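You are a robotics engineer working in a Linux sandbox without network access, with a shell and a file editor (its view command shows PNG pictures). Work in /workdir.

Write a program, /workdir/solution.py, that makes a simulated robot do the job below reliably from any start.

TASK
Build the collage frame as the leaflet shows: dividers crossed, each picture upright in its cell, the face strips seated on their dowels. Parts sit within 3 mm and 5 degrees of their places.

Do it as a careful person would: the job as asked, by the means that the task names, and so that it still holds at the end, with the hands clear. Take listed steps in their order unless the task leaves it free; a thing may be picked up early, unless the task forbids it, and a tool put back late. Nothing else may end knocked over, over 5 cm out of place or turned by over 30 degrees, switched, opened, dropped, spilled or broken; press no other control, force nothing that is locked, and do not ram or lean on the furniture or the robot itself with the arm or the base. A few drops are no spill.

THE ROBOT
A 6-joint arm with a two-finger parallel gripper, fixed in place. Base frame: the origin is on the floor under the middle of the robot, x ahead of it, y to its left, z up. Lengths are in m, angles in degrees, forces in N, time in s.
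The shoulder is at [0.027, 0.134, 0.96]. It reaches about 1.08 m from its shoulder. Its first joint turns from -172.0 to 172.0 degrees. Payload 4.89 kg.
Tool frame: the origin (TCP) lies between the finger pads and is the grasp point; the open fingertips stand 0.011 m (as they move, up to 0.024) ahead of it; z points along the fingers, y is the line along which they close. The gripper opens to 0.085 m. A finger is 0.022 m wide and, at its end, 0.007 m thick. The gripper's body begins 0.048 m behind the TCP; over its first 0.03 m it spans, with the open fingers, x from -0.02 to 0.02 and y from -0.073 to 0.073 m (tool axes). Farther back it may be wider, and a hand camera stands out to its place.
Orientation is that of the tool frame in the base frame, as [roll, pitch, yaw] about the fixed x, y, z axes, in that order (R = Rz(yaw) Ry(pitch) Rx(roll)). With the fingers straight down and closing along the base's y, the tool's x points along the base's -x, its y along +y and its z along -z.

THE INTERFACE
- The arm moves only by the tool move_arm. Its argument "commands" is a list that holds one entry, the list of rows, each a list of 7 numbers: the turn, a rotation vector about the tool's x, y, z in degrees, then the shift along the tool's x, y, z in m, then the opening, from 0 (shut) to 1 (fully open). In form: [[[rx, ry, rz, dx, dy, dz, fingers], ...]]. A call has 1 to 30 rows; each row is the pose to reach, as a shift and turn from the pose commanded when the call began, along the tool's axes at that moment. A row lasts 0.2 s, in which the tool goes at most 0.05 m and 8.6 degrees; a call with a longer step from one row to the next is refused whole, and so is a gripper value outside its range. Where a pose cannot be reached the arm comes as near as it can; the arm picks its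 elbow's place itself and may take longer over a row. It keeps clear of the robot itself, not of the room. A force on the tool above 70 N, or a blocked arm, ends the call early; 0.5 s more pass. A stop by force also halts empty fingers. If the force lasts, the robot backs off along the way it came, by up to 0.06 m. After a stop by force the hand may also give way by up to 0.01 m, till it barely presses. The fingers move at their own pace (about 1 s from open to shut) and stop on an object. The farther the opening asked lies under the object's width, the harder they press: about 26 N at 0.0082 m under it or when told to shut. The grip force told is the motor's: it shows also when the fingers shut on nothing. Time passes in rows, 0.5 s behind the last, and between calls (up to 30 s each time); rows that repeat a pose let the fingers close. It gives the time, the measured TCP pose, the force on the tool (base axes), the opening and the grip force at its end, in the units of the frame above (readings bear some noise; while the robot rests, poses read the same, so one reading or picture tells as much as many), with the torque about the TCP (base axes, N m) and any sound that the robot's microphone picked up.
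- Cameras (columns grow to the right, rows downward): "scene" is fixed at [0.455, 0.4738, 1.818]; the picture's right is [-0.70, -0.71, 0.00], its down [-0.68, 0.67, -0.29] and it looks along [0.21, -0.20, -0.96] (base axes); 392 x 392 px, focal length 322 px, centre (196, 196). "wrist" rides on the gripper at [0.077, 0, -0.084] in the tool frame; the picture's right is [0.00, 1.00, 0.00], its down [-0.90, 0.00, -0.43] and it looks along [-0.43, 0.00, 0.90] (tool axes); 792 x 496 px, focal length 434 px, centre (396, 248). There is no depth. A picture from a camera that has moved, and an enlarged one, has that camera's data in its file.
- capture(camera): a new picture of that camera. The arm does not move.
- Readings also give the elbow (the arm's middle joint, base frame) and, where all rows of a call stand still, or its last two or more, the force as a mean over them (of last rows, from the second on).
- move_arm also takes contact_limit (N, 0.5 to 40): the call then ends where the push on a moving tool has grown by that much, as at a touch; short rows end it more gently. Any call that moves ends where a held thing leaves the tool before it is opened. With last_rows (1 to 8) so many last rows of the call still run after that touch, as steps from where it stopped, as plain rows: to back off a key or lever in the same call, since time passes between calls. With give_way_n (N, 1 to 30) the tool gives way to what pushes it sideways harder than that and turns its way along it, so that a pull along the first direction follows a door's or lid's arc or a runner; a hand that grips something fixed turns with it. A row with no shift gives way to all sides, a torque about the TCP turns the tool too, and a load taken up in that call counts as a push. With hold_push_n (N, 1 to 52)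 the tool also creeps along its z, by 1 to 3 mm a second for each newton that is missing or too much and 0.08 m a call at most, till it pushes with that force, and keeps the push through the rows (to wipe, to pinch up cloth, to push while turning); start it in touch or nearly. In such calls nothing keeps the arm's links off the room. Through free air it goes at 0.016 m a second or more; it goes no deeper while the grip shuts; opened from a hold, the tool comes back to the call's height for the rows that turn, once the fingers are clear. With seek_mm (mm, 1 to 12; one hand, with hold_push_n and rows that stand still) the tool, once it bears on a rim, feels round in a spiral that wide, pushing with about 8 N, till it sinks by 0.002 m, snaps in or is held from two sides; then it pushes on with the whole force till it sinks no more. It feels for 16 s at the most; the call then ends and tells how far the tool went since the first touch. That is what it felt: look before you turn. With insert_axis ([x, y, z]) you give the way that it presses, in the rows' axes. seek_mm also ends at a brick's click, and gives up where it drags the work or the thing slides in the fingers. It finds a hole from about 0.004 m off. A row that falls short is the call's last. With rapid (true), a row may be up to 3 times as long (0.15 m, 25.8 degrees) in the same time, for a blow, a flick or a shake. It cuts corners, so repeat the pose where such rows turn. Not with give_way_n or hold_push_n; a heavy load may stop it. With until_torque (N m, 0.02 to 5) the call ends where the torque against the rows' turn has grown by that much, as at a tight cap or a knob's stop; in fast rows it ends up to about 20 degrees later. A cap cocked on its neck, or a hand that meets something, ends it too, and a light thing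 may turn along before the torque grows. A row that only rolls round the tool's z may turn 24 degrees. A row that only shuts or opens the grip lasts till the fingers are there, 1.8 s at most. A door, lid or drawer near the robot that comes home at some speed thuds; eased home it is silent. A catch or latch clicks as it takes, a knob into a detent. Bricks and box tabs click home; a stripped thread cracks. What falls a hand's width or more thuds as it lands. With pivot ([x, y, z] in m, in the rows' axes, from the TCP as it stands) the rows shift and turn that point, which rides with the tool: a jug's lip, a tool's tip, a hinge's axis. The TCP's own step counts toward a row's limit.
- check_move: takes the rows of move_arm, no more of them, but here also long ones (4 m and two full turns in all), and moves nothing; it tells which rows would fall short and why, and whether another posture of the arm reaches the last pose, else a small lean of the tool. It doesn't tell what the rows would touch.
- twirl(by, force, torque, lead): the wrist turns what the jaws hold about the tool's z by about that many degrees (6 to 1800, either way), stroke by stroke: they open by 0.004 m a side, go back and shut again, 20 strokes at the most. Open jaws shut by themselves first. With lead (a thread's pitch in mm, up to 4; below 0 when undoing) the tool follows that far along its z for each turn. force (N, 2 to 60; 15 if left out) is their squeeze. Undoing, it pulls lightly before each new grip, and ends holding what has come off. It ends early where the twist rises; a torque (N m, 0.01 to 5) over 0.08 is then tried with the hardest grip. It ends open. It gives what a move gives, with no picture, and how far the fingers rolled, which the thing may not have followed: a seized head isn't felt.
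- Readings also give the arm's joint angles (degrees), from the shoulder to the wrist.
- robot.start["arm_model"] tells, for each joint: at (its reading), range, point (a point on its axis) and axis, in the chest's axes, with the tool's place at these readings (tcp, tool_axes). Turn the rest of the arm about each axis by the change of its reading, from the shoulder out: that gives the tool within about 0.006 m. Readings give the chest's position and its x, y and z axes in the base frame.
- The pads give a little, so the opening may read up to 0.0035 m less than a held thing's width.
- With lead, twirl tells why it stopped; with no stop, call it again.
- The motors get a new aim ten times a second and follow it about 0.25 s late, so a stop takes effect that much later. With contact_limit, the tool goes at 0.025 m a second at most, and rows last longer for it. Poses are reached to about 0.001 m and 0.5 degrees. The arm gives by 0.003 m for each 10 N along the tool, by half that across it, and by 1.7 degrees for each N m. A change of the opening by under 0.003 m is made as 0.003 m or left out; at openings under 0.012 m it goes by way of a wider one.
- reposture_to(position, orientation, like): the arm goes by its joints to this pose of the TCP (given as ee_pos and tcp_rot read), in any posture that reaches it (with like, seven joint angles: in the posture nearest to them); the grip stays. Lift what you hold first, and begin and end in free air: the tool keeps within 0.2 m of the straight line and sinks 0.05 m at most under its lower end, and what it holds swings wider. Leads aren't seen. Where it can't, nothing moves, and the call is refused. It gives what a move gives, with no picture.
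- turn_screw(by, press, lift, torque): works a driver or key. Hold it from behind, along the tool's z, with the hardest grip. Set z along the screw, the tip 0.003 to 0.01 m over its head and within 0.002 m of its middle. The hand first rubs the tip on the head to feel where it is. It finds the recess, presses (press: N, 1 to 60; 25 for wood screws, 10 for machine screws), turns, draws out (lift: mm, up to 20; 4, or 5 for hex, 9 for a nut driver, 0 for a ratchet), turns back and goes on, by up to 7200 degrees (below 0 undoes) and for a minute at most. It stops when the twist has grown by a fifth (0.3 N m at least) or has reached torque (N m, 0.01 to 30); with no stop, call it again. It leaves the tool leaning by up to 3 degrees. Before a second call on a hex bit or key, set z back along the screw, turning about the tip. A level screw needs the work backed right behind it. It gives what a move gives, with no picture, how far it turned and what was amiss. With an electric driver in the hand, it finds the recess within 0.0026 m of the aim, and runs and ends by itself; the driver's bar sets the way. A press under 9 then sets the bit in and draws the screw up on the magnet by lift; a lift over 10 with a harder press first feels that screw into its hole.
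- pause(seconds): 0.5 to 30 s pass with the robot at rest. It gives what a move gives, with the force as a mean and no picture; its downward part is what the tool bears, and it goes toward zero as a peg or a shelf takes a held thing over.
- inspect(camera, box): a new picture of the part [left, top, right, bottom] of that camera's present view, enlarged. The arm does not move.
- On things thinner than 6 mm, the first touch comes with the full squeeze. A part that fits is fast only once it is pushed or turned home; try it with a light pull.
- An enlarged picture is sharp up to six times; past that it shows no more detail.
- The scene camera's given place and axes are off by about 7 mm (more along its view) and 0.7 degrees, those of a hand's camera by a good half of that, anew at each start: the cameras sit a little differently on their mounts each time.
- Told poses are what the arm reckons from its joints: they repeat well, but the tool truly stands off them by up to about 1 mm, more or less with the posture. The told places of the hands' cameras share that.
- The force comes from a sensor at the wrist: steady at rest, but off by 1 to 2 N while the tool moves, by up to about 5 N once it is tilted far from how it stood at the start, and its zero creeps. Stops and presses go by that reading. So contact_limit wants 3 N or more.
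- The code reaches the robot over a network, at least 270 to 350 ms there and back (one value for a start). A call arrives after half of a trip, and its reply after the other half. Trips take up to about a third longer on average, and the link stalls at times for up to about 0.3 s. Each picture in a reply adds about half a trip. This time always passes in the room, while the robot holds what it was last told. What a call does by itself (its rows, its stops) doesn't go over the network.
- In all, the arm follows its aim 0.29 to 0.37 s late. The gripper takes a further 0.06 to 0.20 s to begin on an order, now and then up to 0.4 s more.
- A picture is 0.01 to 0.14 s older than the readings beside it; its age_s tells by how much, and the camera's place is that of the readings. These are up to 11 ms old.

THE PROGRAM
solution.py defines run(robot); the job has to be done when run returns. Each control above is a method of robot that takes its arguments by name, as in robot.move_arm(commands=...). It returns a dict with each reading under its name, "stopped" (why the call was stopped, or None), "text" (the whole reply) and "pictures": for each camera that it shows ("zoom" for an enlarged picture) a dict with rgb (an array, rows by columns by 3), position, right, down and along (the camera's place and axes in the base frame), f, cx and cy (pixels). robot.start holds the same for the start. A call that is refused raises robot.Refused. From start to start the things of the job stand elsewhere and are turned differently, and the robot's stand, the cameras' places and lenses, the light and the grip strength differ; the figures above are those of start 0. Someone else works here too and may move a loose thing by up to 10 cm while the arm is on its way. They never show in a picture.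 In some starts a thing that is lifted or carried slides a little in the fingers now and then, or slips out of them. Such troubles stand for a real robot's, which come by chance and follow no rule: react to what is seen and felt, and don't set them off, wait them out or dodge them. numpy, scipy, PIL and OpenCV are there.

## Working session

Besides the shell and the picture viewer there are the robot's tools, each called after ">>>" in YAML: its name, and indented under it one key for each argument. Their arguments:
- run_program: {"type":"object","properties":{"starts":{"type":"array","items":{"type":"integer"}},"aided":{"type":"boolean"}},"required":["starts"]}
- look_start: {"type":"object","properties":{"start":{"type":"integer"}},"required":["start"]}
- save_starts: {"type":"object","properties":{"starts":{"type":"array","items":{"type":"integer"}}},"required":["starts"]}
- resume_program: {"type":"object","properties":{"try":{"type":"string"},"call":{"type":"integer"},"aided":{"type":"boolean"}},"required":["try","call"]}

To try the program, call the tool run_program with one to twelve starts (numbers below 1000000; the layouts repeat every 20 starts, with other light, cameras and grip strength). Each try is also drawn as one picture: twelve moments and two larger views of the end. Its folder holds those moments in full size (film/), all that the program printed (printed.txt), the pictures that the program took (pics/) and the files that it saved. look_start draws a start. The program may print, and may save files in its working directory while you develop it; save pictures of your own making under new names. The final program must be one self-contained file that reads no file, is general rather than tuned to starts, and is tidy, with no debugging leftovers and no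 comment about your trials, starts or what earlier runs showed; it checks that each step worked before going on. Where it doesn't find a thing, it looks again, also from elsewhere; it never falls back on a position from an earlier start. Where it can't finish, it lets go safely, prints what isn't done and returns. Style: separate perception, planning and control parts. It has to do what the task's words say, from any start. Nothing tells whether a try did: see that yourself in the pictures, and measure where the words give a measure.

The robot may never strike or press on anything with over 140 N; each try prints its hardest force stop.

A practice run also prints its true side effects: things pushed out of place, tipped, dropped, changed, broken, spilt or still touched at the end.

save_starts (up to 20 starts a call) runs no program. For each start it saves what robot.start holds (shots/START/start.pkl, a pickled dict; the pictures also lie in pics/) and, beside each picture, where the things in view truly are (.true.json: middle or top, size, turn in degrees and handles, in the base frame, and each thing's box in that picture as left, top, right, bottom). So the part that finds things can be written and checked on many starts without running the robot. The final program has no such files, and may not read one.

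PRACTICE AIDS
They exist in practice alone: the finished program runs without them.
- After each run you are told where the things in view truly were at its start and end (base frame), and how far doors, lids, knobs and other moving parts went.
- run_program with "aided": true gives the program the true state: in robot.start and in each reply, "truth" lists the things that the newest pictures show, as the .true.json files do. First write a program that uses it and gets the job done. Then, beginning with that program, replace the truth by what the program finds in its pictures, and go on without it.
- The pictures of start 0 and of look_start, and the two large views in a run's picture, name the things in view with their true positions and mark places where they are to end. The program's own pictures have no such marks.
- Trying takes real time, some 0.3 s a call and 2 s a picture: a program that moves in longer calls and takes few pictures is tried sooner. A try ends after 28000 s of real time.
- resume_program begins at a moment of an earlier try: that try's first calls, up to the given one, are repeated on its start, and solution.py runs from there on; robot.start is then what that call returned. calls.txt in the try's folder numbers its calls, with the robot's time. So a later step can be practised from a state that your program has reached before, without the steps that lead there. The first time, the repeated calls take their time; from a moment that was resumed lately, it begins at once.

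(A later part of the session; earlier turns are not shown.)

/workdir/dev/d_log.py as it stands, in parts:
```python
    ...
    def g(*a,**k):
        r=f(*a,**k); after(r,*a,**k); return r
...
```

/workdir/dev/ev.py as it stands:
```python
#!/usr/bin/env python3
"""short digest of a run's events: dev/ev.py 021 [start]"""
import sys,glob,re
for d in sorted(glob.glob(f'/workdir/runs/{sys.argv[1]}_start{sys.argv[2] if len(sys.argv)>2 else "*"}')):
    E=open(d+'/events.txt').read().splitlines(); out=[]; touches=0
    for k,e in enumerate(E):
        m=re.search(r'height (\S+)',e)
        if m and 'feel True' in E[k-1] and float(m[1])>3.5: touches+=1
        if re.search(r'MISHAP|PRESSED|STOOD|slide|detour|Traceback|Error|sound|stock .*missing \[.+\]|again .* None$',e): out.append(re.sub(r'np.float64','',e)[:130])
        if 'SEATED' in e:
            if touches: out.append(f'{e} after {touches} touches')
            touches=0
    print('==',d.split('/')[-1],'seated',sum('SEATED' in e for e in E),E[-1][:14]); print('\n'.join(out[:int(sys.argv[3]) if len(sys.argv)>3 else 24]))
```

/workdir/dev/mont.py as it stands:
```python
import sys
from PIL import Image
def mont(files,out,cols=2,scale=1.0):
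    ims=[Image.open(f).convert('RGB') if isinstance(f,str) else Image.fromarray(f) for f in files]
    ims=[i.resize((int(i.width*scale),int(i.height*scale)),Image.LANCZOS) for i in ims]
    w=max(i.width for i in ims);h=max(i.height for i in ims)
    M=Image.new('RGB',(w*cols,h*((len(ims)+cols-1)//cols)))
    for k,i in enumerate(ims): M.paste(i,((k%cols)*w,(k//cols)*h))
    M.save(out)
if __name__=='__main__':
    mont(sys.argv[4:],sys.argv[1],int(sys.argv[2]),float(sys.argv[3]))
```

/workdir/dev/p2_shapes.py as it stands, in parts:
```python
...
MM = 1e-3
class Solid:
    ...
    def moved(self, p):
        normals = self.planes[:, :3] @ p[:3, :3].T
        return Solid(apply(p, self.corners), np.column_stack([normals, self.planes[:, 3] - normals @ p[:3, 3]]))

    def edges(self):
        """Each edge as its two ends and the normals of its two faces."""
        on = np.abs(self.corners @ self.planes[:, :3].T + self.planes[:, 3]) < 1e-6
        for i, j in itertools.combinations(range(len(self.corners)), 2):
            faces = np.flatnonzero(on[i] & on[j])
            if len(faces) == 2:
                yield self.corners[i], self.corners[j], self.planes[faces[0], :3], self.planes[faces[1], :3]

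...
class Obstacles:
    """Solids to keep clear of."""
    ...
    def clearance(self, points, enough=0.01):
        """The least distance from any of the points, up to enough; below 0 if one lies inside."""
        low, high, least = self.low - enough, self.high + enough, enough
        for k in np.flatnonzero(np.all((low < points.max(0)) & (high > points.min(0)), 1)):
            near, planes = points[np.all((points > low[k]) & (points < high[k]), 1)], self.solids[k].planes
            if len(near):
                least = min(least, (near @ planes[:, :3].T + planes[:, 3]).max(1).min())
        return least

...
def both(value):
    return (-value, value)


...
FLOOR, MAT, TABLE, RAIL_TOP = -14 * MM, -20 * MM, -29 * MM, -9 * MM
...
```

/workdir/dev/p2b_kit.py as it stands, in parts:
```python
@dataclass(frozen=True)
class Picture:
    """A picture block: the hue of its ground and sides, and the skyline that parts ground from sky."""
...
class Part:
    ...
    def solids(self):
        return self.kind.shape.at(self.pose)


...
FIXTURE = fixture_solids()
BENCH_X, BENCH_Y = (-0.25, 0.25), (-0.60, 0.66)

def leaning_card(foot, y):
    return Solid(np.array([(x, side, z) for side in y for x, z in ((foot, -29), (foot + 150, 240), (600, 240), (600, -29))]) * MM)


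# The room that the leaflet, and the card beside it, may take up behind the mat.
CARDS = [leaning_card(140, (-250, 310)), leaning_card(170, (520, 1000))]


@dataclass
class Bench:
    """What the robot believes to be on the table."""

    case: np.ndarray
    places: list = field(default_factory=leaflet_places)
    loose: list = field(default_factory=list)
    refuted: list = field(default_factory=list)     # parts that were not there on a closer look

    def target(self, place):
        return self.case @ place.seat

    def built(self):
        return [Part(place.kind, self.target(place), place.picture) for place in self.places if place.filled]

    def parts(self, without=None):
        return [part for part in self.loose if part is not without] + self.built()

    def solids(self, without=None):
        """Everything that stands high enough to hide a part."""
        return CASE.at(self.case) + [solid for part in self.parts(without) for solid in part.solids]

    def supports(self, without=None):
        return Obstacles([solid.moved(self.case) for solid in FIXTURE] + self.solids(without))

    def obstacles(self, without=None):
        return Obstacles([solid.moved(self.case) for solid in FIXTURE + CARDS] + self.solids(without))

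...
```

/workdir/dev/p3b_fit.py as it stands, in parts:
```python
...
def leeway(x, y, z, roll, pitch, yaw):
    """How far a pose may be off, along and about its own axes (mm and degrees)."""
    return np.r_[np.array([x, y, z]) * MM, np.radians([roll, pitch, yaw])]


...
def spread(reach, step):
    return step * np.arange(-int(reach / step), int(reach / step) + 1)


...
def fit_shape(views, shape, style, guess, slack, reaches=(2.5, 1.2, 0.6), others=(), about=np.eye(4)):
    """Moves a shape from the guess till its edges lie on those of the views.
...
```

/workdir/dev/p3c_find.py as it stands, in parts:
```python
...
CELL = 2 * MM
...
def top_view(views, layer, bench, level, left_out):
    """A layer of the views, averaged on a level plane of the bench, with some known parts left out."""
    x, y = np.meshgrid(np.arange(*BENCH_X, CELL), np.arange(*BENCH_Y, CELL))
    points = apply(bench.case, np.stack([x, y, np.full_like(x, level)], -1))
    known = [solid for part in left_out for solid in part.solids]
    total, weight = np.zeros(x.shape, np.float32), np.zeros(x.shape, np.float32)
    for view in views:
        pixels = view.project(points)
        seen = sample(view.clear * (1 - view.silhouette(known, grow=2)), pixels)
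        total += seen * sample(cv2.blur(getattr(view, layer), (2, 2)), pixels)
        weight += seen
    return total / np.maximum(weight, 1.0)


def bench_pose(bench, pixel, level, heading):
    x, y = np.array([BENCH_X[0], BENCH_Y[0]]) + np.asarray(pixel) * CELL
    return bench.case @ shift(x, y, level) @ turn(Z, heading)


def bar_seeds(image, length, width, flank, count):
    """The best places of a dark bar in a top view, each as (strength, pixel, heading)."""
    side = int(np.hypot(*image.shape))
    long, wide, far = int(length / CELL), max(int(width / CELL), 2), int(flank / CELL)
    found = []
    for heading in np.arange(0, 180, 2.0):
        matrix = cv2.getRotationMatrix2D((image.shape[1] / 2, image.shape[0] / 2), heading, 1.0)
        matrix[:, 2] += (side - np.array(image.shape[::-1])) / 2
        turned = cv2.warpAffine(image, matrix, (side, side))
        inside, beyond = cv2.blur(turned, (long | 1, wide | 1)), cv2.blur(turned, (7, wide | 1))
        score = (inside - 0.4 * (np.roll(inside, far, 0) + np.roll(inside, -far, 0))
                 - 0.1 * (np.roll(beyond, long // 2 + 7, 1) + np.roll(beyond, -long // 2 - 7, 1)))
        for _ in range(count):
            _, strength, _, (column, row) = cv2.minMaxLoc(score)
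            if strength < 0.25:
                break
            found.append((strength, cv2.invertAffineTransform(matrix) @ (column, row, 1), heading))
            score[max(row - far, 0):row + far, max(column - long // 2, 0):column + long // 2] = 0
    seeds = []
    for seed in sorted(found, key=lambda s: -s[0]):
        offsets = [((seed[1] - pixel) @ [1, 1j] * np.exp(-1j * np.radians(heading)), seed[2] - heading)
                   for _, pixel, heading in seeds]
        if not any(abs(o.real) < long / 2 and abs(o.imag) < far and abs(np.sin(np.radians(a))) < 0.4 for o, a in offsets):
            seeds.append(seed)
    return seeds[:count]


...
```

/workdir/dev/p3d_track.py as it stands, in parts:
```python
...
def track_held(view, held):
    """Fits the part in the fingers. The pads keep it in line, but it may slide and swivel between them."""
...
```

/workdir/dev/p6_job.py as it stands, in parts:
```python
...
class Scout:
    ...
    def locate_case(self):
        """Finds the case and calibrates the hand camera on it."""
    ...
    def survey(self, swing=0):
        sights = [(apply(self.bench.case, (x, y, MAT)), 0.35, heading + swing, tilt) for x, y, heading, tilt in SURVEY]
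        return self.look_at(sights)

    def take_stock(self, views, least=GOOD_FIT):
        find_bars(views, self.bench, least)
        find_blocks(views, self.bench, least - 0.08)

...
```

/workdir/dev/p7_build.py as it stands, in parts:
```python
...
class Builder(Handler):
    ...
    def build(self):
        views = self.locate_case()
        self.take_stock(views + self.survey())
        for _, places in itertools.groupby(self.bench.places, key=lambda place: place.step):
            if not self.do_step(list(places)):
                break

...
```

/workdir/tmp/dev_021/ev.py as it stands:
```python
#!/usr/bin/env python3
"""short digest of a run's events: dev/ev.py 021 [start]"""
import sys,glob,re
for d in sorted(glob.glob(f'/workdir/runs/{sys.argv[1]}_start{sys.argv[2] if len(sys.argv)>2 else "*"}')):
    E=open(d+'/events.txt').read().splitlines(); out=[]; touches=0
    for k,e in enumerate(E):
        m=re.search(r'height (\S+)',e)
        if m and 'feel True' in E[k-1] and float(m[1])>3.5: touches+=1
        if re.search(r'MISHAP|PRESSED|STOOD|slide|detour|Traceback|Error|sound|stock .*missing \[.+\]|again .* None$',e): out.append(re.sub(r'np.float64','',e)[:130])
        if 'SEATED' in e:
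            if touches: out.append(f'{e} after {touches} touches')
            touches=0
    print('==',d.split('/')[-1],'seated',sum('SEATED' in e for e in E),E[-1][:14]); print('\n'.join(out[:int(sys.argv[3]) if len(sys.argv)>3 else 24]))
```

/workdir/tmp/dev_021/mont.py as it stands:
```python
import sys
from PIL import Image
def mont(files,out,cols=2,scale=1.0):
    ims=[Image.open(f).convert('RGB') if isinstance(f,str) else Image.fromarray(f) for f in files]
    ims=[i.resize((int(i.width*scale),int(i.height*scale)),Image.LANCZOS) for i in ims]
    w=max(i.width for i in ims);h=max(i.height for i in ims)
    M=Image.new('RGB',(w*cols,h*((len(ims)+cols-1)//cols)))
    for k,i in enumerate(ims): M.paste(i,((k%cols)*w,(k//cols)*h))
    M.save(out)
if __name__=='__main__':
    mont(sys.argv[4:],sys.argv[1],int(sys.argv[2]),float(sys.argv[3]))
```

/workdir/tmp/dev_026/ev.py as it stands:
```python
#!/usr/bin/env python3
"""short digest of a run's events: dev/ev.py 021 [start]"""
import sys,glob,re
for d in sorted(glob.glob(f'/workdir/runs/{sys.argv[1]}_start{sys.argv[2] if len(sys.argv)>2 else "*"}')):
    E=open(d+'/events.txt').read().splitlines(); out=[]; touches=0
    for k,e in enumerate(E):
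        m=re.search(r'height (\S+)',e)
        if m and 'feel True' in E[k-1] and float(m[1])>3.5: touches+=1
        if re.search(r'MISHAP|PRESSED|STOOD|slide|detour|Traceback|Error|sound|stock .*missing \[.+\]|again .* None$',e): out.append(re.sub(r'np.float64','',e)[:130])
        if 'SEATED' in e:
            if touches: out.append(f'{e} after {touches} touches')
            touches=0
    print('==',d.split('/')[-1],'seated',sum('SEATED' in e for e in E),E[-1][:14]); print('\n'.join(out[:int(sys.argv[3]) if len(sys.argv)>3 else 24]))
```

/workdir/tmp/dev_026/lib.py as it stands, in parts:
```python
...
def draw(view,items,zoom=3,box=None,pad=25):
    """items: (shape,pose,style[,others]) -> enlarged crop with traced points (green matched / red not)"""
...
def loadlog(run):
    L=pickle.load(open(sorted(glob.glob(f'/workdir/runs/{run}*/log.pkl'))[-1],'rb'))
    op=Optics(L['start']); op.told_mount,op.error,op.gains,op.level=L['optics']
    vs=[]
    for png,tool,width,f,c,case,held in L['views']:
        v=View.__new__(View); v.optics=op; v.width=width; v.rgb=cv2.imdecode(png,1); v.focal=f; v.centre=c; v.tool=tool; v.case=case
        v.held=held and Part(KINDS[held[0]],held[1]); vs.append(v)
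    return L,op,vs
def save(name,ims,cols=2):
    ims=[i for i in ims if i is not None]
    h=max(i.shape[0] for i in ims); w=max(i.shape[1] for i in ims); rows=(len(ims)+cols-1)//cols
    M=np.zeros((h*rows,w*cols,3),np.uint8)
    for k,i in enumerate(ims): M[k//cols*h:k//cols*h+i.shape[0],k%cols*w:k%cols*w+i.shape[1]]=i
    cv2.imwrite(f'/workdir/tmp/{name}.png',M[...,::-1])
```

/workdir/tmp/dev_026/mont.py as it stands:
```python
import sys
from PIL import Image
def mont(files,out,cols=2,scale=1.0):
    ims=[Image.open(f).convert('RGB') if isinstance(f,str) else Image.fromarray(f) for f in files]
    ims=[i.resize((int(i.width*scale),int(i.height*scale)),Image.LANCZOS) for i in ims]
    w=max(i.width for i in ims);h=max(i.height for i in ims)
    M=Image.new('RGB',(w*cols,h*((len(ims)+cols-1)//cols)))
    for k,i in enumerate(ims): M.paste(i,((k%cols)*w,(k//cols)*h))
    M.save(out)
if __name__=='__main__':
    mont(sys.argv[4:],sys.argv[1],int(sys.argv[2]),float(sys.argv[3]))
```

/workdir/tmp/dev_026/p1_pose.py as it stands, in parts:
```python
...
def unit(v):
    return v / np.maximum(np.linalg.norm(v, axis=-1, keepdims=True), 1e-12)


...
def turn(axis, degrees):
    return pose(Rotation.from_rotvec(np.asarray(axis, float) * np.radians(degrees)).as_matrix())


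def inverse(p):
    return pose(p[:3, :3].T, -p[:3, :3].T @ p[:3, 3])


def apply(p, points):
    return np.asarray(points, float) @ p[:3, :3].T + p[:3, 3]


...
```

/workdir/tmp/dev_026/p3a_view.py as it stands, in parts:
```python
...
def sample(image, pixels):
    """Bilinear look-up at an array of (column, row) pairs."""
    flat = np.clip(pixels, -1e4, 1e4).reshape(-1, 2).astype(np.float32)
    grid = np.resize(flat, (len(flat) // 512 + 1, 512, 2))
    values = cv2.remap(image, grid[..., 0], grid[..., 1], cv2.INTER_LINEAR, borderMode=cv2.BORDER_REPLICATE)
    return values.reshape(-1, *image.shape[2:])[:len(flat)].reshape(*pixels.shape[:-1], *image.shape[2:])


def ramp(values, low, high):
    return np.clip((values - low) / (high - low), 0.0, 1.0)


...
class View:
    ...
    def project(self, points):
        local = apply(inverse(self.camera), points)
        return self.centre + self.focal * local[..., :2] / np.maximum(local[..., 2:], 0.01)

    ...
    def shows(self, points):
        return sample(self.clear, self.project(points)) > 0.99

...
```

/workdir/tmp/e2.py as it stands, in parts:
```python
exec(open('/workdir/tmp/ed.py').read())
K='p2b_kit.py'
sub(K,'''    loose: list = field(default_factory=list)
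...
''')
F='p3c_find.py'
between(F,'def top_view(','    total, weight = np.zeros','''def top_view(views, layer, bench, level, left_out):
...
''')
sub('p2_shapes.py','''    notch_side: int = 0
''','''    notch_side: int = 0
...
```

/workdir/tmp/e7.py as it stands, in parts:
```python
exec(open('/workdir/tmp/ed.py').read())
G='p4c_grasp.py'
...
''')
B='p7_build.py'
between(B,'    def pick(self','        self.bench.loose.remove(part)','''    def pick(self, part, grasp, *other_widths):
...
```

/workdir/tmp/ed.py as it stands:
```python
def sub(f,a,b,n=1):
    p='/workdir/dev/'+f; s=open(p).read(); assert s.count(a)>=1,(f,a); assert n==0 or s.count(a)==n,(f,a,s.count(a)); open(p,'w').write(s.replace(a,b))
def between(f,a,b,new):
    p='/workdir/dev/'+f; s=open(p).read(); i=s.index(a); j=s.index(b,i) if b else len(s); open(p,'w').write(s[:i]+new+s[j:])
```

```bash
cd /workdir && python3 - <<'E'
exec(open('/workdir/tmp/ed.py').read())
sub('p2b_kit.py','BENCH_X, BENCH_Y = (-0.25, 0.25), (-0.60, 0.66)','BENCH_X, BENCH_Y = (-0.26, 0.30), (-0.60, 0.66)\nLEAFLET_WIDTH = 420')
between('p2b_kit.py','# The room that the leaflet','@dataclass\nclass Bench','''# The room that the leaflet, and the card beside it, may take up behind the mat.
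LEAFLET_ROOM, CARD_ROOM = leaning_card(140, (-300, 320)), leaning_card(170, (520, 1000))


''')
sub('p2b_kit.py','''closer look
''','''closer look
    leaflet: Solid = None                           # once it has been found
''')
sub('p2b_kit.py','''        return Obstacles([solid.moved(self.case) for solid in FIXTURE + CARDS] + self.solids(without))''','''        cards = [self.leaflet or LEAFLET_ROOM.moved(self.case), CARD_ROOM.moved(self.case)]
        return Obstacles(cards + self.supports(without).solids)''')
sub('p3c_find.py','''    return total / np.maximum(weight, 1.0)
''','''    if bench.leaflet:
        total[bench.leaflet.distances(points) < 0] = 0.0
    return total / np.maximum(weight, 1.0)
''')
sub('p3c_find.py','''def bar_seeds(''','''def find_leaflet(views, bench):
    """The room that the leaflet takes up, from where its white foot meets the green table; or None."""
    table = ramp(top_view(views, "greenness", bench, TABLE, ()), 0.0, 0.07)
    grid, found = np.stack(np.meshgrid(spread(0.09, CELL), spread(0.24, CELL)), -1), []
    for heading in spread(16, 0.5):
        behind, along = np.moveaxis(grid @ turn(Z, heading)[:2, :2], -1, 0) / MM
        beyond, foot, front = np.abs(along) - LEAFLET_WIDTH / 2, np.abs(behind - 7) < 7, np.abs(behind + 5) < 5
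        green = (front & (beyond < 0), foot & (np.abs(beyond - 10) < 10))
        white = (foot & (beyond < 0), foot & (np.abs(beyond + 10) < 10))
        scores = cv2.filter2D(table, -1, sum(g / g.sum() - w / w.sum() for g, w in zip(green, white)))
        _, score, _, pixel = cv2.minMaxLoc(scores * (np.arange(*BENCH_X, CELL) > 0.13))
        found.append((score, bench_pose(bench, pixel, 0.0, heading)))
    score, p = max(found, key=lambda f: f[0])
    return leaning_card(-6, both(LEAFLET_WIDTH / 2 + 8)).moved(p) if score > 1.3 else None


def bar_seeds(''')
sub('p2_shapes.py','''    def edges(self):''','''    def distances(self, points):
        """How far at least each point is outside; below 0 inside."""
        return (points @ self.planes[:, :3].T + self.planes[:, 3]).max(-1)

    def edges(self):''')
sub('p2_shapes.py','''            near, planes = points[np.all((points > low[k]) & (points < high[k]), 1)], self.solids[k].planes
            if len(near):
                least = min(least, (near @ planes[:, :3].T + planes[:, 3]).max(1).min())''','''            near = points[np.all((points > low[k]) & (points < high[k]), 1)]
            least = self.solids[k].distances(near).min(initial=least)''')
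sub('p7_build.py','''        views = self.locate_case()
        self.take_stock(views + self.survey())''','''        views = self.locate_case() + self.survey()
        self.bench.leaflet = find_leaflet(views, self.bench)
        self.take_stock(views)''')
E
cat > tmp/t_leaf.py <<'E'
exec(open('/workdir/dev/lib.py').read())
ims=[]
for r in ('028_start36','026_start39','026_start33','028_start55'):
    L,op,vs=loadlog(r); b=Bench(vs[21].case); b.leaflet=find_leaflet(vs[1:22],b); C=b.leaflet.corners
    for k in (0,12,13):
        v=vs[k]; im=v.rgb.copy()
        for a,c in ((0,1),(4,5),(0,4),(1,5)):
            for P in v.project(np.linspace(C[a],C[c],60)):
                if np.abs(P).max()<2000: cv2.circle(im,tuple(P.astype(int).tolist()),2,(255,0,0),-1)
        ims.append(cv2.resize(im,None,fx=.55,fy=.55,interpolation=cv2.INTER_AREA))
save('a',ims,3)
E
python3 tmp/t_leaf.py
```

```text
(no output)
```

View /workdir/tmp/a.png

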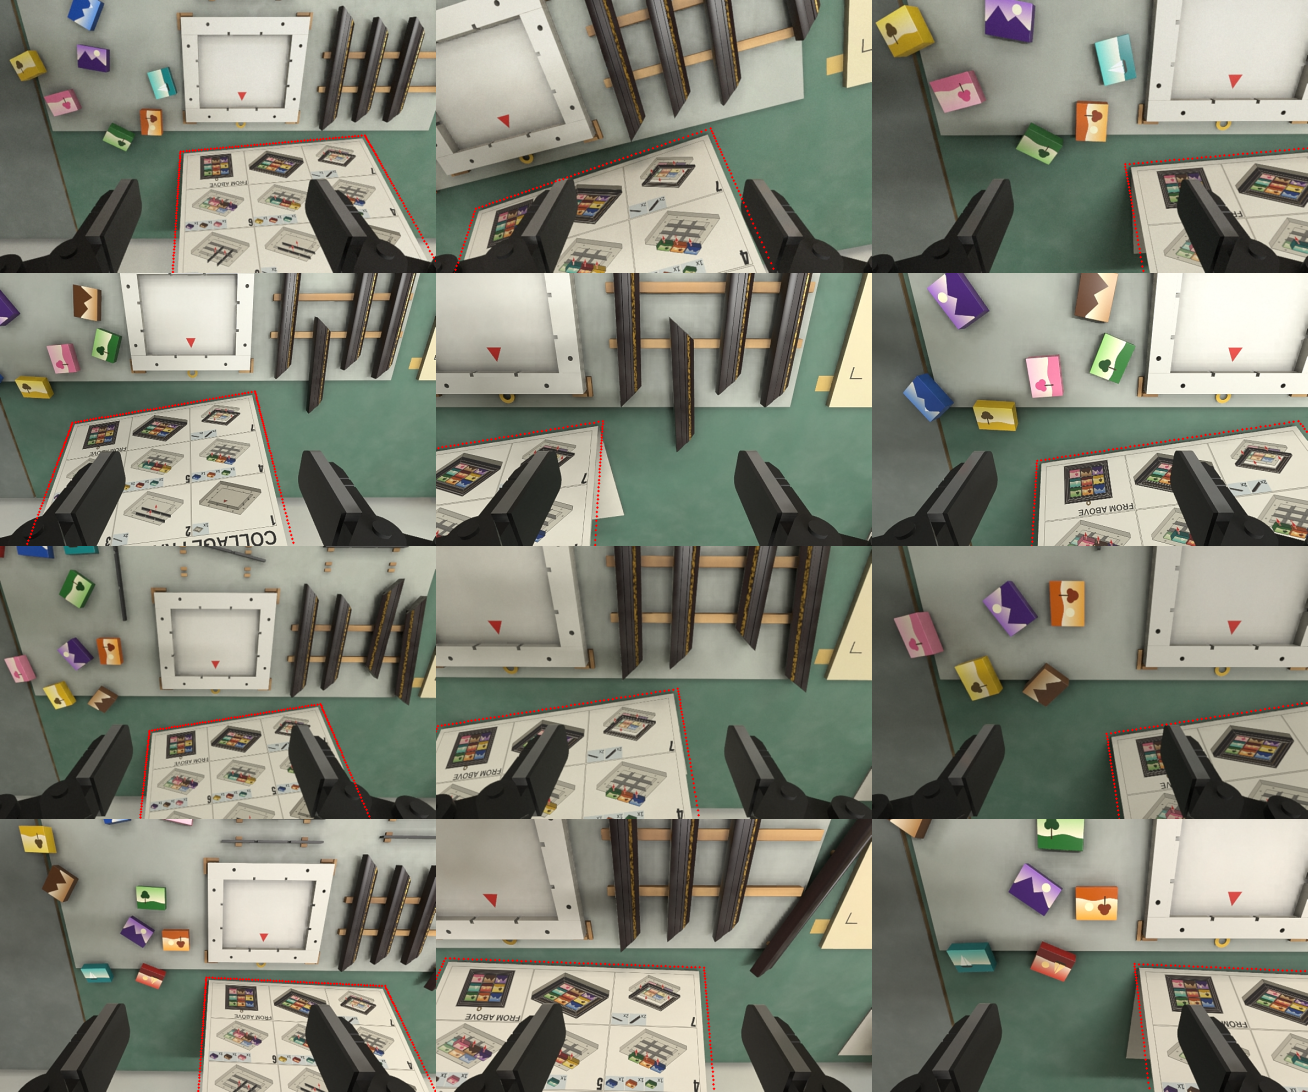

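```bash
cd /workdir && cat > tmp/t_leaf2.py <<'E'
exec(open('/workdir/dev/lib.py').read())
for r in sorted(glob.glob('/workdir/runs/02[0168]_*')):
    L,op,vs=loadlog(os.path.basename(r)); b=Bench(vs[21].case); lf=find_leaflet(vs[1:22],b); C=lf.corners
    yy=unit(C[4]-C[0]); xx=np.cross(yy,Z); o=(C[0]+C[4])/2+.006*xx
    res=[]
    for lean in np.arange(15,42,1.):
      for dy in np.arange(-.004,.0041,.001):
        sc=0;n=0
        for v in vs[:22]:
            for s in (-1,1):
                P=o+dy*yy+s*.21*yy+np.outer(np.linspace(.03,.29,30),xx*np.sin(np.radians(lean))+Z*np.cos(np.radians(lean)))
                m=v.shows(P)&(apply(inverse(v.camera),P)[:,2]>.05)
                g=v.rgb[...,0].astype(np.float32) if not hasattr(v,'r') else v.r; v.r=g
                a=sample(g,v.project(P-s*.0012*yy)); c=sample(g,v.project(P+s*.0012*yy))
                sc+=np.sum(np.clip((a-c)[m],-20,40))
        res.append((sc,lean,dy))
    print(os.path.basename(r),max(res)[1:])
E
python3 tmp/t_leaf2.py
```

```text
020_start7 (np.float64(27.0), np.float64(0.0))
021_start11 (np.float64(27.0), np.float64(0.002))
021_start12 (np.float64(26.0), np.float64(0.0))
021_start16 (np.float64(27.0), np.float64(0.0))
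021_start3 (np.float64(28.0), np.float64(0.001))
026_start20 (np.float64(27.0), np.float64(0.0))
026_start22 (np.float64(28.0), np.float64(-0.001))
026_start25 (np.float64(28.0), np.float64(-0.001))
026_start30 (np.float64(25.0), np.float64(-0.001))
026_start33 (np.float64(27.0), np.float64(0.0))
026_start35 (np.float64(27.0), np.float64(0.0))
026_start38 (np.float64(27.0), np.float64(0.0))
026_start39 (np.float64(28.0), np.float64(-0.001))
028_start32 (np.float64(25.0), np.float64(0.0))
028_start36 (np.float64(29.0), np.float64(0.0))
028_start55 (np.float64(27.0), np.float64(-0.002))
028_start58 (np.float64(28.0), np.float64(0.0))
```

```bash
cd /workdir && for s in 55 58 32; do python3 dev/ev.py 028 $s 30; done; sed -n 1,30p runs/028_start36/events.txt | cut -c1-220
```

```text
== 028_start55 seated 17 [554 1260s] SE
[110 256s] SEATED long divider after 1 touches
[178 406s] MISHAP the part slipped out of the fingers
[246 547s] SEATED orange picture after 1 touches
[509 1140s]  detour None
[509 1140s]  slide None
[524 1182s]  again long face strip [147, 148] None
== 028_start58 seated 17 [605 1350s] SE
[80 183s]  detour ((7.9), [-0.0, -61.0, 2.0, -0.0, -127.28, 127.28])
[116 276s]  STOOD
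[340 766s] MISHAP the part slipped out of the fingers
[406 909s]  PRESSED
[470 1044s]  PRESSED
[563 1254s] MISHAP the long face strip did not go in
== 028_start32 seated 17 [582 1328s] SE
[141 326s]  detour None
[141 326s]  slide [-1.0, 14.0, 0.0]
[152 358s]  detour None
[152 358s]  slide None
[152 358s] MISHAP found no way to take the short divider
[169 397s]  detour ((1.0), [0.0, 61.0, 2.0, -90.0, -0.0, -0.0])
[206 491s]  STOOD
[582 1328s] SEATED short face strip after 1 touches
[45 81s] stock 17 missing []
[50 120s]  again long divider [22, 23] ('long divider', 0.77, [-140.26, -0.33, -12.12, -0.08, -0.13, 90.01], 'TRUE d[0.8, -0.3, -0.4] dyaw -0.1 tilt 0/0.1')
[50 120s] PICK long divider cost 0.0 open 16 [-15.63, 0.0, 21.48, 0.0, 0.0, 0.0]
[53 128s]   lying v24 q0.78 [0.22, -0.21, 0.0, -0.05, 0.01, -0.0]
[54 132s]   feel False [-0.1, -0.8, 0.0] [-0.3, 0.4, 0.6]
[57 136s]   held v25 q0.68 [-6.81, 0.15, 0.0, -0.01, -0.0, 0.0] w4.1 at [-140.17, 6.45, 12.86] TRUE d[0.7, -6.1, -0.4] dyaw -0.2 tilt 0/0.1
[59 143s]   feel False [0.5, 0.3, 3.1] [-1.0, 1.7, 5.7]
[59 143s] MISHAP the long divider did not meet the rim
[62 151s]   feel True [-0.8, 0.3, 3.7] [-0.6, 0.9, 1.4]
[64 155s]  PUT [-117.0, -150.0, -13.0, 0.0, 0.0, 135.0]
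[76 180s]   case v26 [0.08, 0.04, 0.01, -0.07, -0.02, 0.03]
[76 180s]  again teal picture [29, 26, 27] ('teal picture', 0.98, [19.95, -165.54, -10.46, 0.32, -2.25, -166.1], 'TRUE d[0.1, -1.5, -0.3] dyaw -0.0 tilt 0/1.6')
[76 180s] stock 17 missing []
[81 190s]  again long divider [30, 31] ('long divider', 0.9, [-113.58, -153.84, -12.33, -0.06, -0.14, 134.9], 'TRUE d[-0.3, -0.8, -0.4] dyaw -0.0 tilt 0/0.1')
[81 190s] PICK long divider cost 0.0 open 16 [15.63, 0.0, 21.48, 0.0, 0.0, 180.0]
[84 198s]   lying v32 q0.75 [0.29, -0.2, -0.01, -0.08, -0.0, 0.01]
[85 202s]   feel False [-0.1, 0.1, -0.2] [-0.2, 1.2, 0.7]
[88 206s]   held v33 q0.90 [-0.11, 0.19, -0.0, 0.01, 0.0, 0.0] w4.1 at [-113.1, -153.43, 12.65] TRUE d[0.2, -0.3, -0.3] dyaw -0.1 tilt 0/0.3
[90 215s]   feel True [-0.0, -0.3, 5.5] [0.1, 0.7, 0.8]
[91 216s]   levelled [-15.74, 0.18, 22.05]
[92 216s]   held v34 q0.90 [-0.02, 0.02, 0.0, -0.01, -0.0, -0.0] w4.1 at [12.66, 0.03, 16.7] TRUE d[0.8, -1.0, 0.8] dyaw 0.1 tilt 0/0.2
[92 216s]   case v34 [0.06, -0.14, -0.17, 0.02, -0.01, -0.0]
[98 236s]   line_up False [4.2, 2.4, 3.0, 1.3, 2.2, 0.6]
[99 238s]   feel True [0.5, 0.3, 9.5] [0.1, 0.4, 1.4]
[99 238s]   height 9.9
[102 244s]   feel True [0.0, -0.8, 5.0] [0.1, 1.0, 0.8]
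[103 246s]   levelled [-15.76, 0.21, 22.23]
[104 246s]   held v35 q0.90 [-0.05, -0.0, 0.0, -0.01, -0.0, -0.0] w4.1 at [12.63, -0.23, 16.7] TRUE d[0.8, -0.6, 1.0] dyaw -0.2 tilt 0/0.6
[104 246s]   case v35 [0.09, 0.09, 0.07, -0.01, -0.02, -0.02]
[109 262s]   line_up False [1.1, 1.8, 1.7, 1.3, 1.0]
```

```bash
cd /workdir && python3 - <<'E'
exec(open('/workdir/tmp/ed.py').read())
sub('p2b_kit.py','(foot + 150, 240), (600, 240)','(foot + 127, 245), (600, 245)')
E
awk -F'[][ ]' '$2>=160 && $2<=332' runs/028_start36/events.txt | grep -v "case v\|levelled" | cut -c1-200 | head -75
```

```text
[163 390s]  again long divider [45, 46] ('long divider', 0.93, [-69.13, -239.92, -13.68, -1.21, 0.07, -0.12], 'TRUE d[0.1, -0.8, 0.7] dyaw 0.1 tilt 0/1.3')
[163 390s] PICK long divider cost 0.0 open 16 [-15.63, 0.0, 21.48, 0.0, 0.0, 0.0]
[166 398s]   lying v47 q0.70 [-0.36, 0.24, -0.02, 0.04, 0.04, -0.06]
[167 402s]   feel False [0.3, 0.3, 0.3] [-0.9, 0.1, 1.3]
[170 407s]   held v48 q0.78 [-0.53, 0.16, 0.0, -0.01, -0.0, -0.0] w4.1 at [-69.04, -239.52, 11.08] TRUE d[-0.0, -1.2, 0.9] dyaw 0.3 tilt 1/1.3
[171 409s]    stopped: stopped in row 4: the held thing left the tool; th [0.3, 0.2, 0.6]
[171 409s] MISHAP the part slipped out of the fingers
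[183 432s]  again red picture [52, 49] ('red picture', 0.94, [-206.74, -251.7, -11.47, 7.62, -10.58, -61.82], 'TRUE d[0.2, -0.9, -1.1] dyaw 0.5 tilt 14/12.5')
[183 432s]  again blue picture [52, 49, 50] ('blue picture', 0.94, [-114.39, -297.72, -10.88, -0.58, 0.74, -31.73], 'TRUE d[-0.2, -1.0, 0.1] dyaw 0.7 tilt 0/0.9')
[183 432s]  again purple picture [50, 52, 49, 51] ('purple picture', 0.81, [-28.68, -299.76, -11.2, -1.39, 0.14, 79.95], 'TRUE d[0.1, -1.0, 0.3] dyaw 0.0 tilt 0/1.4')
[183 432s]  again brown picture [51, 49] ('brown picture', 0.82, [-209.3, -150.73, -13.27, -12.22, -10.65, 99.74], 'TRUE d[-0.2, 0.1, 0.8] dyaw -0.1 tilt 16/14.3')
[183 432s]  again teal picture [52, 51, 49, 50] ('teal picture', 0.87, [20.02, -166.09, -10.42, 1.91, -1.85, -166.13], 'TRUE d[0.5, -0.7, -0.4] dyaw 0.1 tilt 0/1.9')
[183 432s] stock 16 missing []
[188 443s]  again long divider [53, 54] ('long divider', 0.91, [-69.78, -239.31, -13.37, -1.79, 0.17, 0.27], 'TRUE d[0.2, -0.4, 0.6] dyaw -0.3 tilt 0/1.8')
[188 443s] PICK long divider cost 0.0 open 16 [-15.63, 0.0, 21.48, 0.0, 0.0, 0.0]
[191 451s]   lying v55 q0.80 [-0.23, 0.18, 0.01, 0.03, -0.03, -0.02]
[192 455s]   feel False [0.2, -0.1, -0.1] [-0.2, 0.4, 1.0]
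[195 459s]   held v56 q0.90 [0.26, 0.18, 0.0, -0.02, -0.0, 0.0] w4.1 at [-70.2, -238.91, 11.76] TRUE d[-0.3, -0.8, 0.4] dyaw -0.4 tilt 2/2.0
[197 467s]   feel True [-0.0, 0.4, 4.9] [-0.3, -0.1, 1.3]
[199 468s]   held v57 q0.90 [-0.03, 0.02, 0.0, -0.01, -0.0, -0.0] w4.1 at [-12.57, -0.04, 16.55] TRUE d[0.3, -0.8, 0.8] dyaw 0.3 tilt 0/0.2
[203 481s]   line_up False [3.7, 2.0, 1.2, 1.1]
[204 484s]   feel False [0.0, -0.0, -0.2] [-0.1, 0.7, 1.3]
[204 484s]   height -0.2
[211 498s]   seat v58 q0.73 [0.31, 0.55, 0.06, 1.28, 0.02, 0.03] TRUE d[0.3, -0.7, 0.4] dyaw -0.1 tilt 0/1.3
[211 498s]   height 0.1
[211 498s] SEATED long divider
[216 506s]  again short divider [60, 61] ('short divider', 0.92, [-150.35, 279.79, -12.73, 0.03, -0.32, 90.12], 'TRUE d[0.6, -0.8, 0.5] dyaw -0.1 tilt 0/0.3')
[216 506s] PICK short divider cost 0.0 open 16 [2.37, 0.0, 21.48, 0.0, 0.0, 0.0]
[219 514s]   lying v62 q0.86 [-0.21, 0.24, -0.02, 0.05, 0.02, -0.13]
[220 518s]   feel False [-0.4, -0.6, 0.2] [0.3, 0.6, 0.7]
[223 522s]   held v63 q0.84 [-0.62, 0.22, 0.0, -0.01, -0.0, -0.0] w4.1 at [-151.14, 279.84, 12.36] TRUE d[0.4, -0.9, 0.4] dyaw -0.0 tilt 0/0.4
[225 530s]   feel True [0.4, 0.6, 4.9] [0.0, 1.2, 1.5]
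[227 531s]   held v64 q0.81 [-0.06, -0.06, 0.0, -0.01, -0.0, -0.0] w4.1 at [0.42, -42.2, 16.9] TRUE d[-0.2, -0.9, 0.5] dyaw -0.1 tilt 0/0.1
[232 547s]   line_up False [1.4, 2.1, 2.9, 1.6, 0.9]
[233 549s]   feel True [0.3, 0.2, 14.3] [-0.2, 0.8, 1.6]
[233 549s]   height 14.5
[236 555s]   feel True [-0.2, 0.2, 5.3] [0.2, 0.5, 1.1]
[238 557s]   held v65 q0.81 [0.01, 0.01, 0.0, -0.01, -0.0, -0.0] w4.1 at [-0.13, -42.39, 16.5] TRUE d[-0.6, -0.7, 1.1] dyaw -0.0 tilt 0/0.1
[241 566s]   line_up False [1.1, 1.5, 0.3]
[242 569s]   feel True [0.3, 0.2, 6.7] [-0.7, 1.2, 1.3]
[242 569s]   height 7.2
[245 576s]   feel True [0.0, -0.0, 4.0] [-0.1, 0.6, 1.1]
[247 578s]   held v66 q0.85 [0.3, 0.03, 0.0, -0.0, -0.0, -0.0] w4.1 at [0.12, -42.5, 16.99] TRUE d[0.0, -0.6, 0.7] dyaw -0.1 tilt 0/1.0
[253 597s]   line_up False [1.8, 2.0, 1.7, 1.9, 1.8, 1.2]
[254 600s]   feel True [0.0, -0.4, 6.2] [-0.2, 0.2, 0.4]
[254 600s]   height 6.2
[257 606s]   feel True [-0.4, 0.5, 5.8] [0.2, 0.6, 2.1]
[259 608s]   held v67 q0.85 [0.05, -0.02, 0.0, -0.01, -0.0, -0.0] w4.1 at [-0.25, -42.11, 16.7] TRUE d[-0.5, -0.9, 0.9] dyaw -0.0 tilt 0/0.0
[263 620s]   line_up False [2.4, 1.6, 1.6, 1.2]
[264 623s]   feel True [0.4, 0.1, 6.1] [-0.3, 0.8, 1.1]
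[264 623s]   height 6.3
[267 630s]   feel True [0.1, 0.2, 3.8] [0.1, 0.7, 0.5]
[269 631s]   held v68 q0.85 [-0.0, 0.0, 0.0, -0.01, -0.0, -0.0] w4.1 at [-0.02, -42.44, 16.8] TRUE d[0.0, -0.5, 0.8] dyaw 0.2 tilt 0/0.5
[272 641s]   line_up False [1.6, 2.1, 0.7]
[273 643s]   feel True [0.1, -0.1, 13.3] [0.1, 0.5, 0.1]
[273 643s]   height 13.9
[276 649s]   feel True [0.0, -0.2, 4.8] [0.0, 0.9, 1.7]
[278 651s]   held v69 q0.85 [0.17, -0.02, 0.0, -0.01, -0.0, -0.0] w4.1 at [-0.37, -42.89, 17.0] TRUE d[0.7, -1.1, 0.7] dyaw -0.0 tilt 0/0.6
[280 657s]   line_up False [1.6, 0.9]
[281 659s]   feel True [0.2, -0.1, 14.3] [0.1, 1.3, 1.5]
[281 659s]   height 14.8
[284 665s]   feel True [-0.1, 0.5, 5.1] [-0.7, 0.7, 1.5]
[286 667s]   held v70 q0.85 [-0.05, 0.01, 0.0, -0.01, -0.0, -0.0] w4.1 at [-0.32, -42.33, 16.8] TRUE d[0.6, -0.7, 0.9] dyaw -0.0 tilt 0/0.3
[293 689s]   line_up False [2.9, 2.2, 1.4, 2.3, 1.8, 1.9, 0.8]
[294 692s]   feel True [0.0, 0.0, 7.4] [0.3, 0.4, 1.1]
[294 692s]   height 7.8
[297 698s]   feel True [0.3, 0.2, 5.0] [0.1, 0.8, 1.8]
[299 700s]   held v71 q0.85 [0.06, -0.02, 0.0, -0.01, -0.0, -0.0] w4.1 at [0.56, -42.66, 16.9] TRUE d[0.7, -0.3, 0.7] dyaw 0.1 tilt 0/0.5
[302 709s]   line_up False [1.6, 2.2, 1.0]
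[303 712s]   feel True [0.5, -0.0, 5.2] [0.1, 0.8, 0.7]
[303 712s]   height 5.7
[306 719s]   feel True [-0.8, -0.0, 5.2] [0.1, 1.3, 1.3]
[308 720s]   held v72 q0.85 [-0.04, 0.02, 0.0, -0.01, -0.0, -0.0] w4.1 at [-0.86, -42.53, 16.5] TRUE d[-0.1, -0.3, 1.1] dyaw 0.1 tilt 0/0.0
[312 733s]   line_up False [3.0, 2.3, 2.2, 0.9]
[313 736s]   feel True [-0.9, 0.1, 7.3] [-0.2, 1.2, 0.2]
```

```bash
cd /workdir && awk -F'[][ ]' '$2>=505 && $2<=590' runs/028_start58/events.txt | grep -v "case v\|levelled" | cut -c1-190 | head -50; awk -F'[][ ]' '$2>=138 && $2<=172' runs/028_start32/events.txt | grep -v "case v\|levelled" | cut -c1-190
python3 - <<'E'
exec(open('/workdir/dev/lib.py').read())
L,op,vs=loadlog('028_start36')
v=vs[25]; h=v.held; fit=track_held(v,h)
g=v.tool@h.pose
f2=fit_shape([v],h.kind.shape,'dark',g,leeway(1,.5,.02,.1,.02,.02),(1,.5,.3),about=inverse(h.pose))
print(fit.quality,f2.quality)
save('a',[draw(v,[(h.kind.shape,p,'dark')],zoom=3,box=(330,0,470,260)) for p in (fit.pose,f2.pose)]+[cv2.resize(v.rgb[0:260,330:470],None,fx=3,fy=3,interpolation=cv2.INTER_CUBIC)],3)
E
```

```text
[507 1123s]   lying v140 q0.89 [0.65, 0.32, 0.01, -0.03, -0.03, -0.1]
[509 1128s]   feel False [0.2, 0.1, 0.0] [0.6, 0.2, 0.1]
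[512 1133s]   held v141 q0.83 [0.42, 0.31, -0.5, -0.04, -0.35, 0.01] w29.9 at [0.09, 256.34, 25.87] TRUE d[0.4, -2.0, -5.3] dyaw -0.1 tilt 0/1.7
[514 1138s]   held v142 q0.78 [-0.17, -0.03, -0.15, 0.06, 0.33, -0.01] w29.9 at [-0.0, -138.0, 40.06] TRUE d[-0.4, -1.7, -5.4] dyaw -0.2 tilt 2/0.2
[517 1148s]   line_up False [1.5, 2.5, 1.1]
[518 1152s]   feel False [0.3, 0.4, 1.1] [-0.3, -0.1, 2.6]
[518 1152s]   height 1.2
[525 1166s]   seat v143 q0.67 [-0.31, -0.07, -0.45, 0.53, 0.08, -0.04] TRUE d[0.3, -1.6, -5.0] dyaw -0.2 tilt 0/0.6
[525 1166s]   height -0.2
[525 1166s] SEATED short face strip
[530 1176s]  again short face strip [145, 146] ('short face strip', 1.09, [0.4, 323.51, -0.43, 0.62, 0.1, -0.0], 'TRUE d[1.0, -1.2, -5.5] dyaw -0.2 tilt 0/0.7')
[530 1176s] PICK short face strip cost 0.0 open 44 [12.7, 0.0, 20.29, 0.0, 0.0, 180.0]
[533 1182s]   lying v147 q0.93 [-0.21, 0.23, 0.05, -0.01, 0.04, -0.04]
[534 1186s]   feel False [0.1, -0.3, -0.0] [0.6, -0.3, 0.3]
[537 1191s]   held v148 q0.75 [0.21, 0.26, -0.51, -0.09, 0.13, -0.01] w29.9 at [0.26, 323.92, 24.84] TRUE d[1.2, -0.6, -5.7] dyaw -0.2 tilt 0/0.8
[539 1198s]   held v149 q0.77 [0.01, 0.09, -0.17, -0.07, 0.21, -0.0] w29.9 at [-0.24, 137.97, 39.48] TRUE none
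[541 1205s]   line_up False [1.0, 0.5]
[542 1210s]   feel False [0.3, 0.2, 1.2] [1.4, -0.9, 2.2]
[542 1210s]   height 1.3
[549 1223s]   seat v150 q0.77 [-0.23, -0.07, 0.27, -0.61, -0.25, 0.17] TRUE d[0.1, -1.9, -5.8] dyaw -0.3 tilt 0/0.7
[549 1223s]   height 0.9
[549 1223s] SEATED short face strip
[554 1234s]  again long face strip [152, 153] ('long face strip', 1.13, [74.8, 446.99, -5.03, -0.19, -28.32, -149.72], 'TRUE d[1.3, -3.1, -5.0] dyaw -0.3 tilt 23/20.8')
[554 1234s] PICK long face strip cost 5.0 open 44 [40.76, 0.0, 18.07, 38.96, 0.0, 175.73]
[557 1240s]   lying v154 q0.72 [0.42, 0.05, 0.14, 0.11, -0.15, -0.07]
[558 1244s]   feel False [0.4, -0.4, -0.6] [0.0, -1.6, -0.1]
[561 1249s]   held v155 q0.70 [-0.39, 0.58, -1.41, 0.44, -0.04, 0.01] w29.9 at [73.99, 447.27, 20.92] TRUE d[2.2, -3.3, -5.9] dyaw -0.2 tilt 23/21.5
[563 1254s]   held v156 q0.81 [0.05, -0.05, 0.04, -0.06, 0.15, -0.0] w29.9 at [-121.62, -0.11, 38.45] TRUE d[0.8, 0.5, -5.6] dyaw -0.2 tilt 1/0.3
[563 1254s] MISHAP the long face strip did not go in
[566 1265s]   feel True [0.4, 0.1, 2.3] [0.1, -0.9, 0.6]
[568 1269s]  PUT [0.0, 200.0, 2.0, -0.0, 0.0, 180.0]
[580 1290s] stock 1 missing []
[585 1302s]  again long face strip [161, 162] ('long face strip', 0.98, [1.42, 199.11, -0.35, 0.34, -2.7, 179.75], 'TRUE d[0.2, -1.1, -5.6] dyaw 0.1 tilt 0/1.8')
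[585 1302s] PICK long face strip cost 0.0 open 44 [30.7, 0.0, 20.29, 0.0, 0.0, 180.0]
[588 1309s]   lying v163 q0.74 [-0.09, -0.25, 0.1, 0.09, -0.04, -0.21]
[589 1312s]   feel False [-0.1, 0.1, -0.3] [0.6, -0.3, -0.3]
[141 326s]  again short divider [43, 44] ('short divider', 0.73, [21.75, 441.98, -26.76, -93.04, -1.58, 1.64], 'TRUE d[0.3, -0.3, -0.2] dyaw -0.0 tilt 90/93.1')
[141 326s]  detour None
[141 326s]  slide [-1.0, 14.0, 0.0]
[143 332s]   lying v45 q0.94 [0.07, 0.04, -0.15, 0.01, -0.04, 0.1]
[145 340s]   feel True [0.6, -0.1, 4.7] [-0.2, -0.1, 0.0]
[152 358s]  again short divider [46, 47] ('short divider', 0.95, [21.14, 455.59, -26.42, -94.86, -1.73, 1.62], 'TRUE d[-0.1, 0.1, -0.5] dyaw -0.1 tilt 90/94.9')
[152 358s]  detour None
[152 358s]  slide None
[152 358s] MISHAP found no way to take the short divider
[164 385s]  again long face strip [48, 51, 49, 50] ('long face strip', 1.12, [-0.19, 392.31, 1.24, 5.02, -0.31, 0.05], 'TRUE d[0.5, -0.2, -6.3] dyaw -0.0 tilt 0/5.0')
[164 385s]  again short face strip [51, 48, 49] ('short face strip', 1.05, [0.15, 323.77, 0.29, 2.41, -0.57, 0.33], 'TRUE none')
[164 385s]  again short divider [50, 49, 48, 51] ('short divider', 0.78, [21.28, 455.24, -24.94, -83.16, -1.4, 1.94], 'TRUE d[-0.1, 0.9, -2.1] dyaw -0.1 tilt 90/83.2')
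[164 385s] stock 14 missing []
[169 397s]  again short divider [52, 53] ('short divider', 0.89, [21.05, 455.81, -26.33, -94.06, -1.79, 1.64], 'TRUE d[0.2, 0.3, -0.7] dyaw -0.1 tilt 90/94.1')
[169 397s]  detour (np.float64(1.0), [0.0, 61.0, 2.0, -90.0, -0.0, -0.0])
[169 397s] PICK short divider cost 1.0 open 26 [0.0, -23.57, 0.0, 90.0, 0.0, 0.0]
[172 405s]   lying v54 q0.93 [0.64, 0.08, 0.11, -0.01, 0.03, 0.17]
0.684597180462438 0.8235282904057866
```

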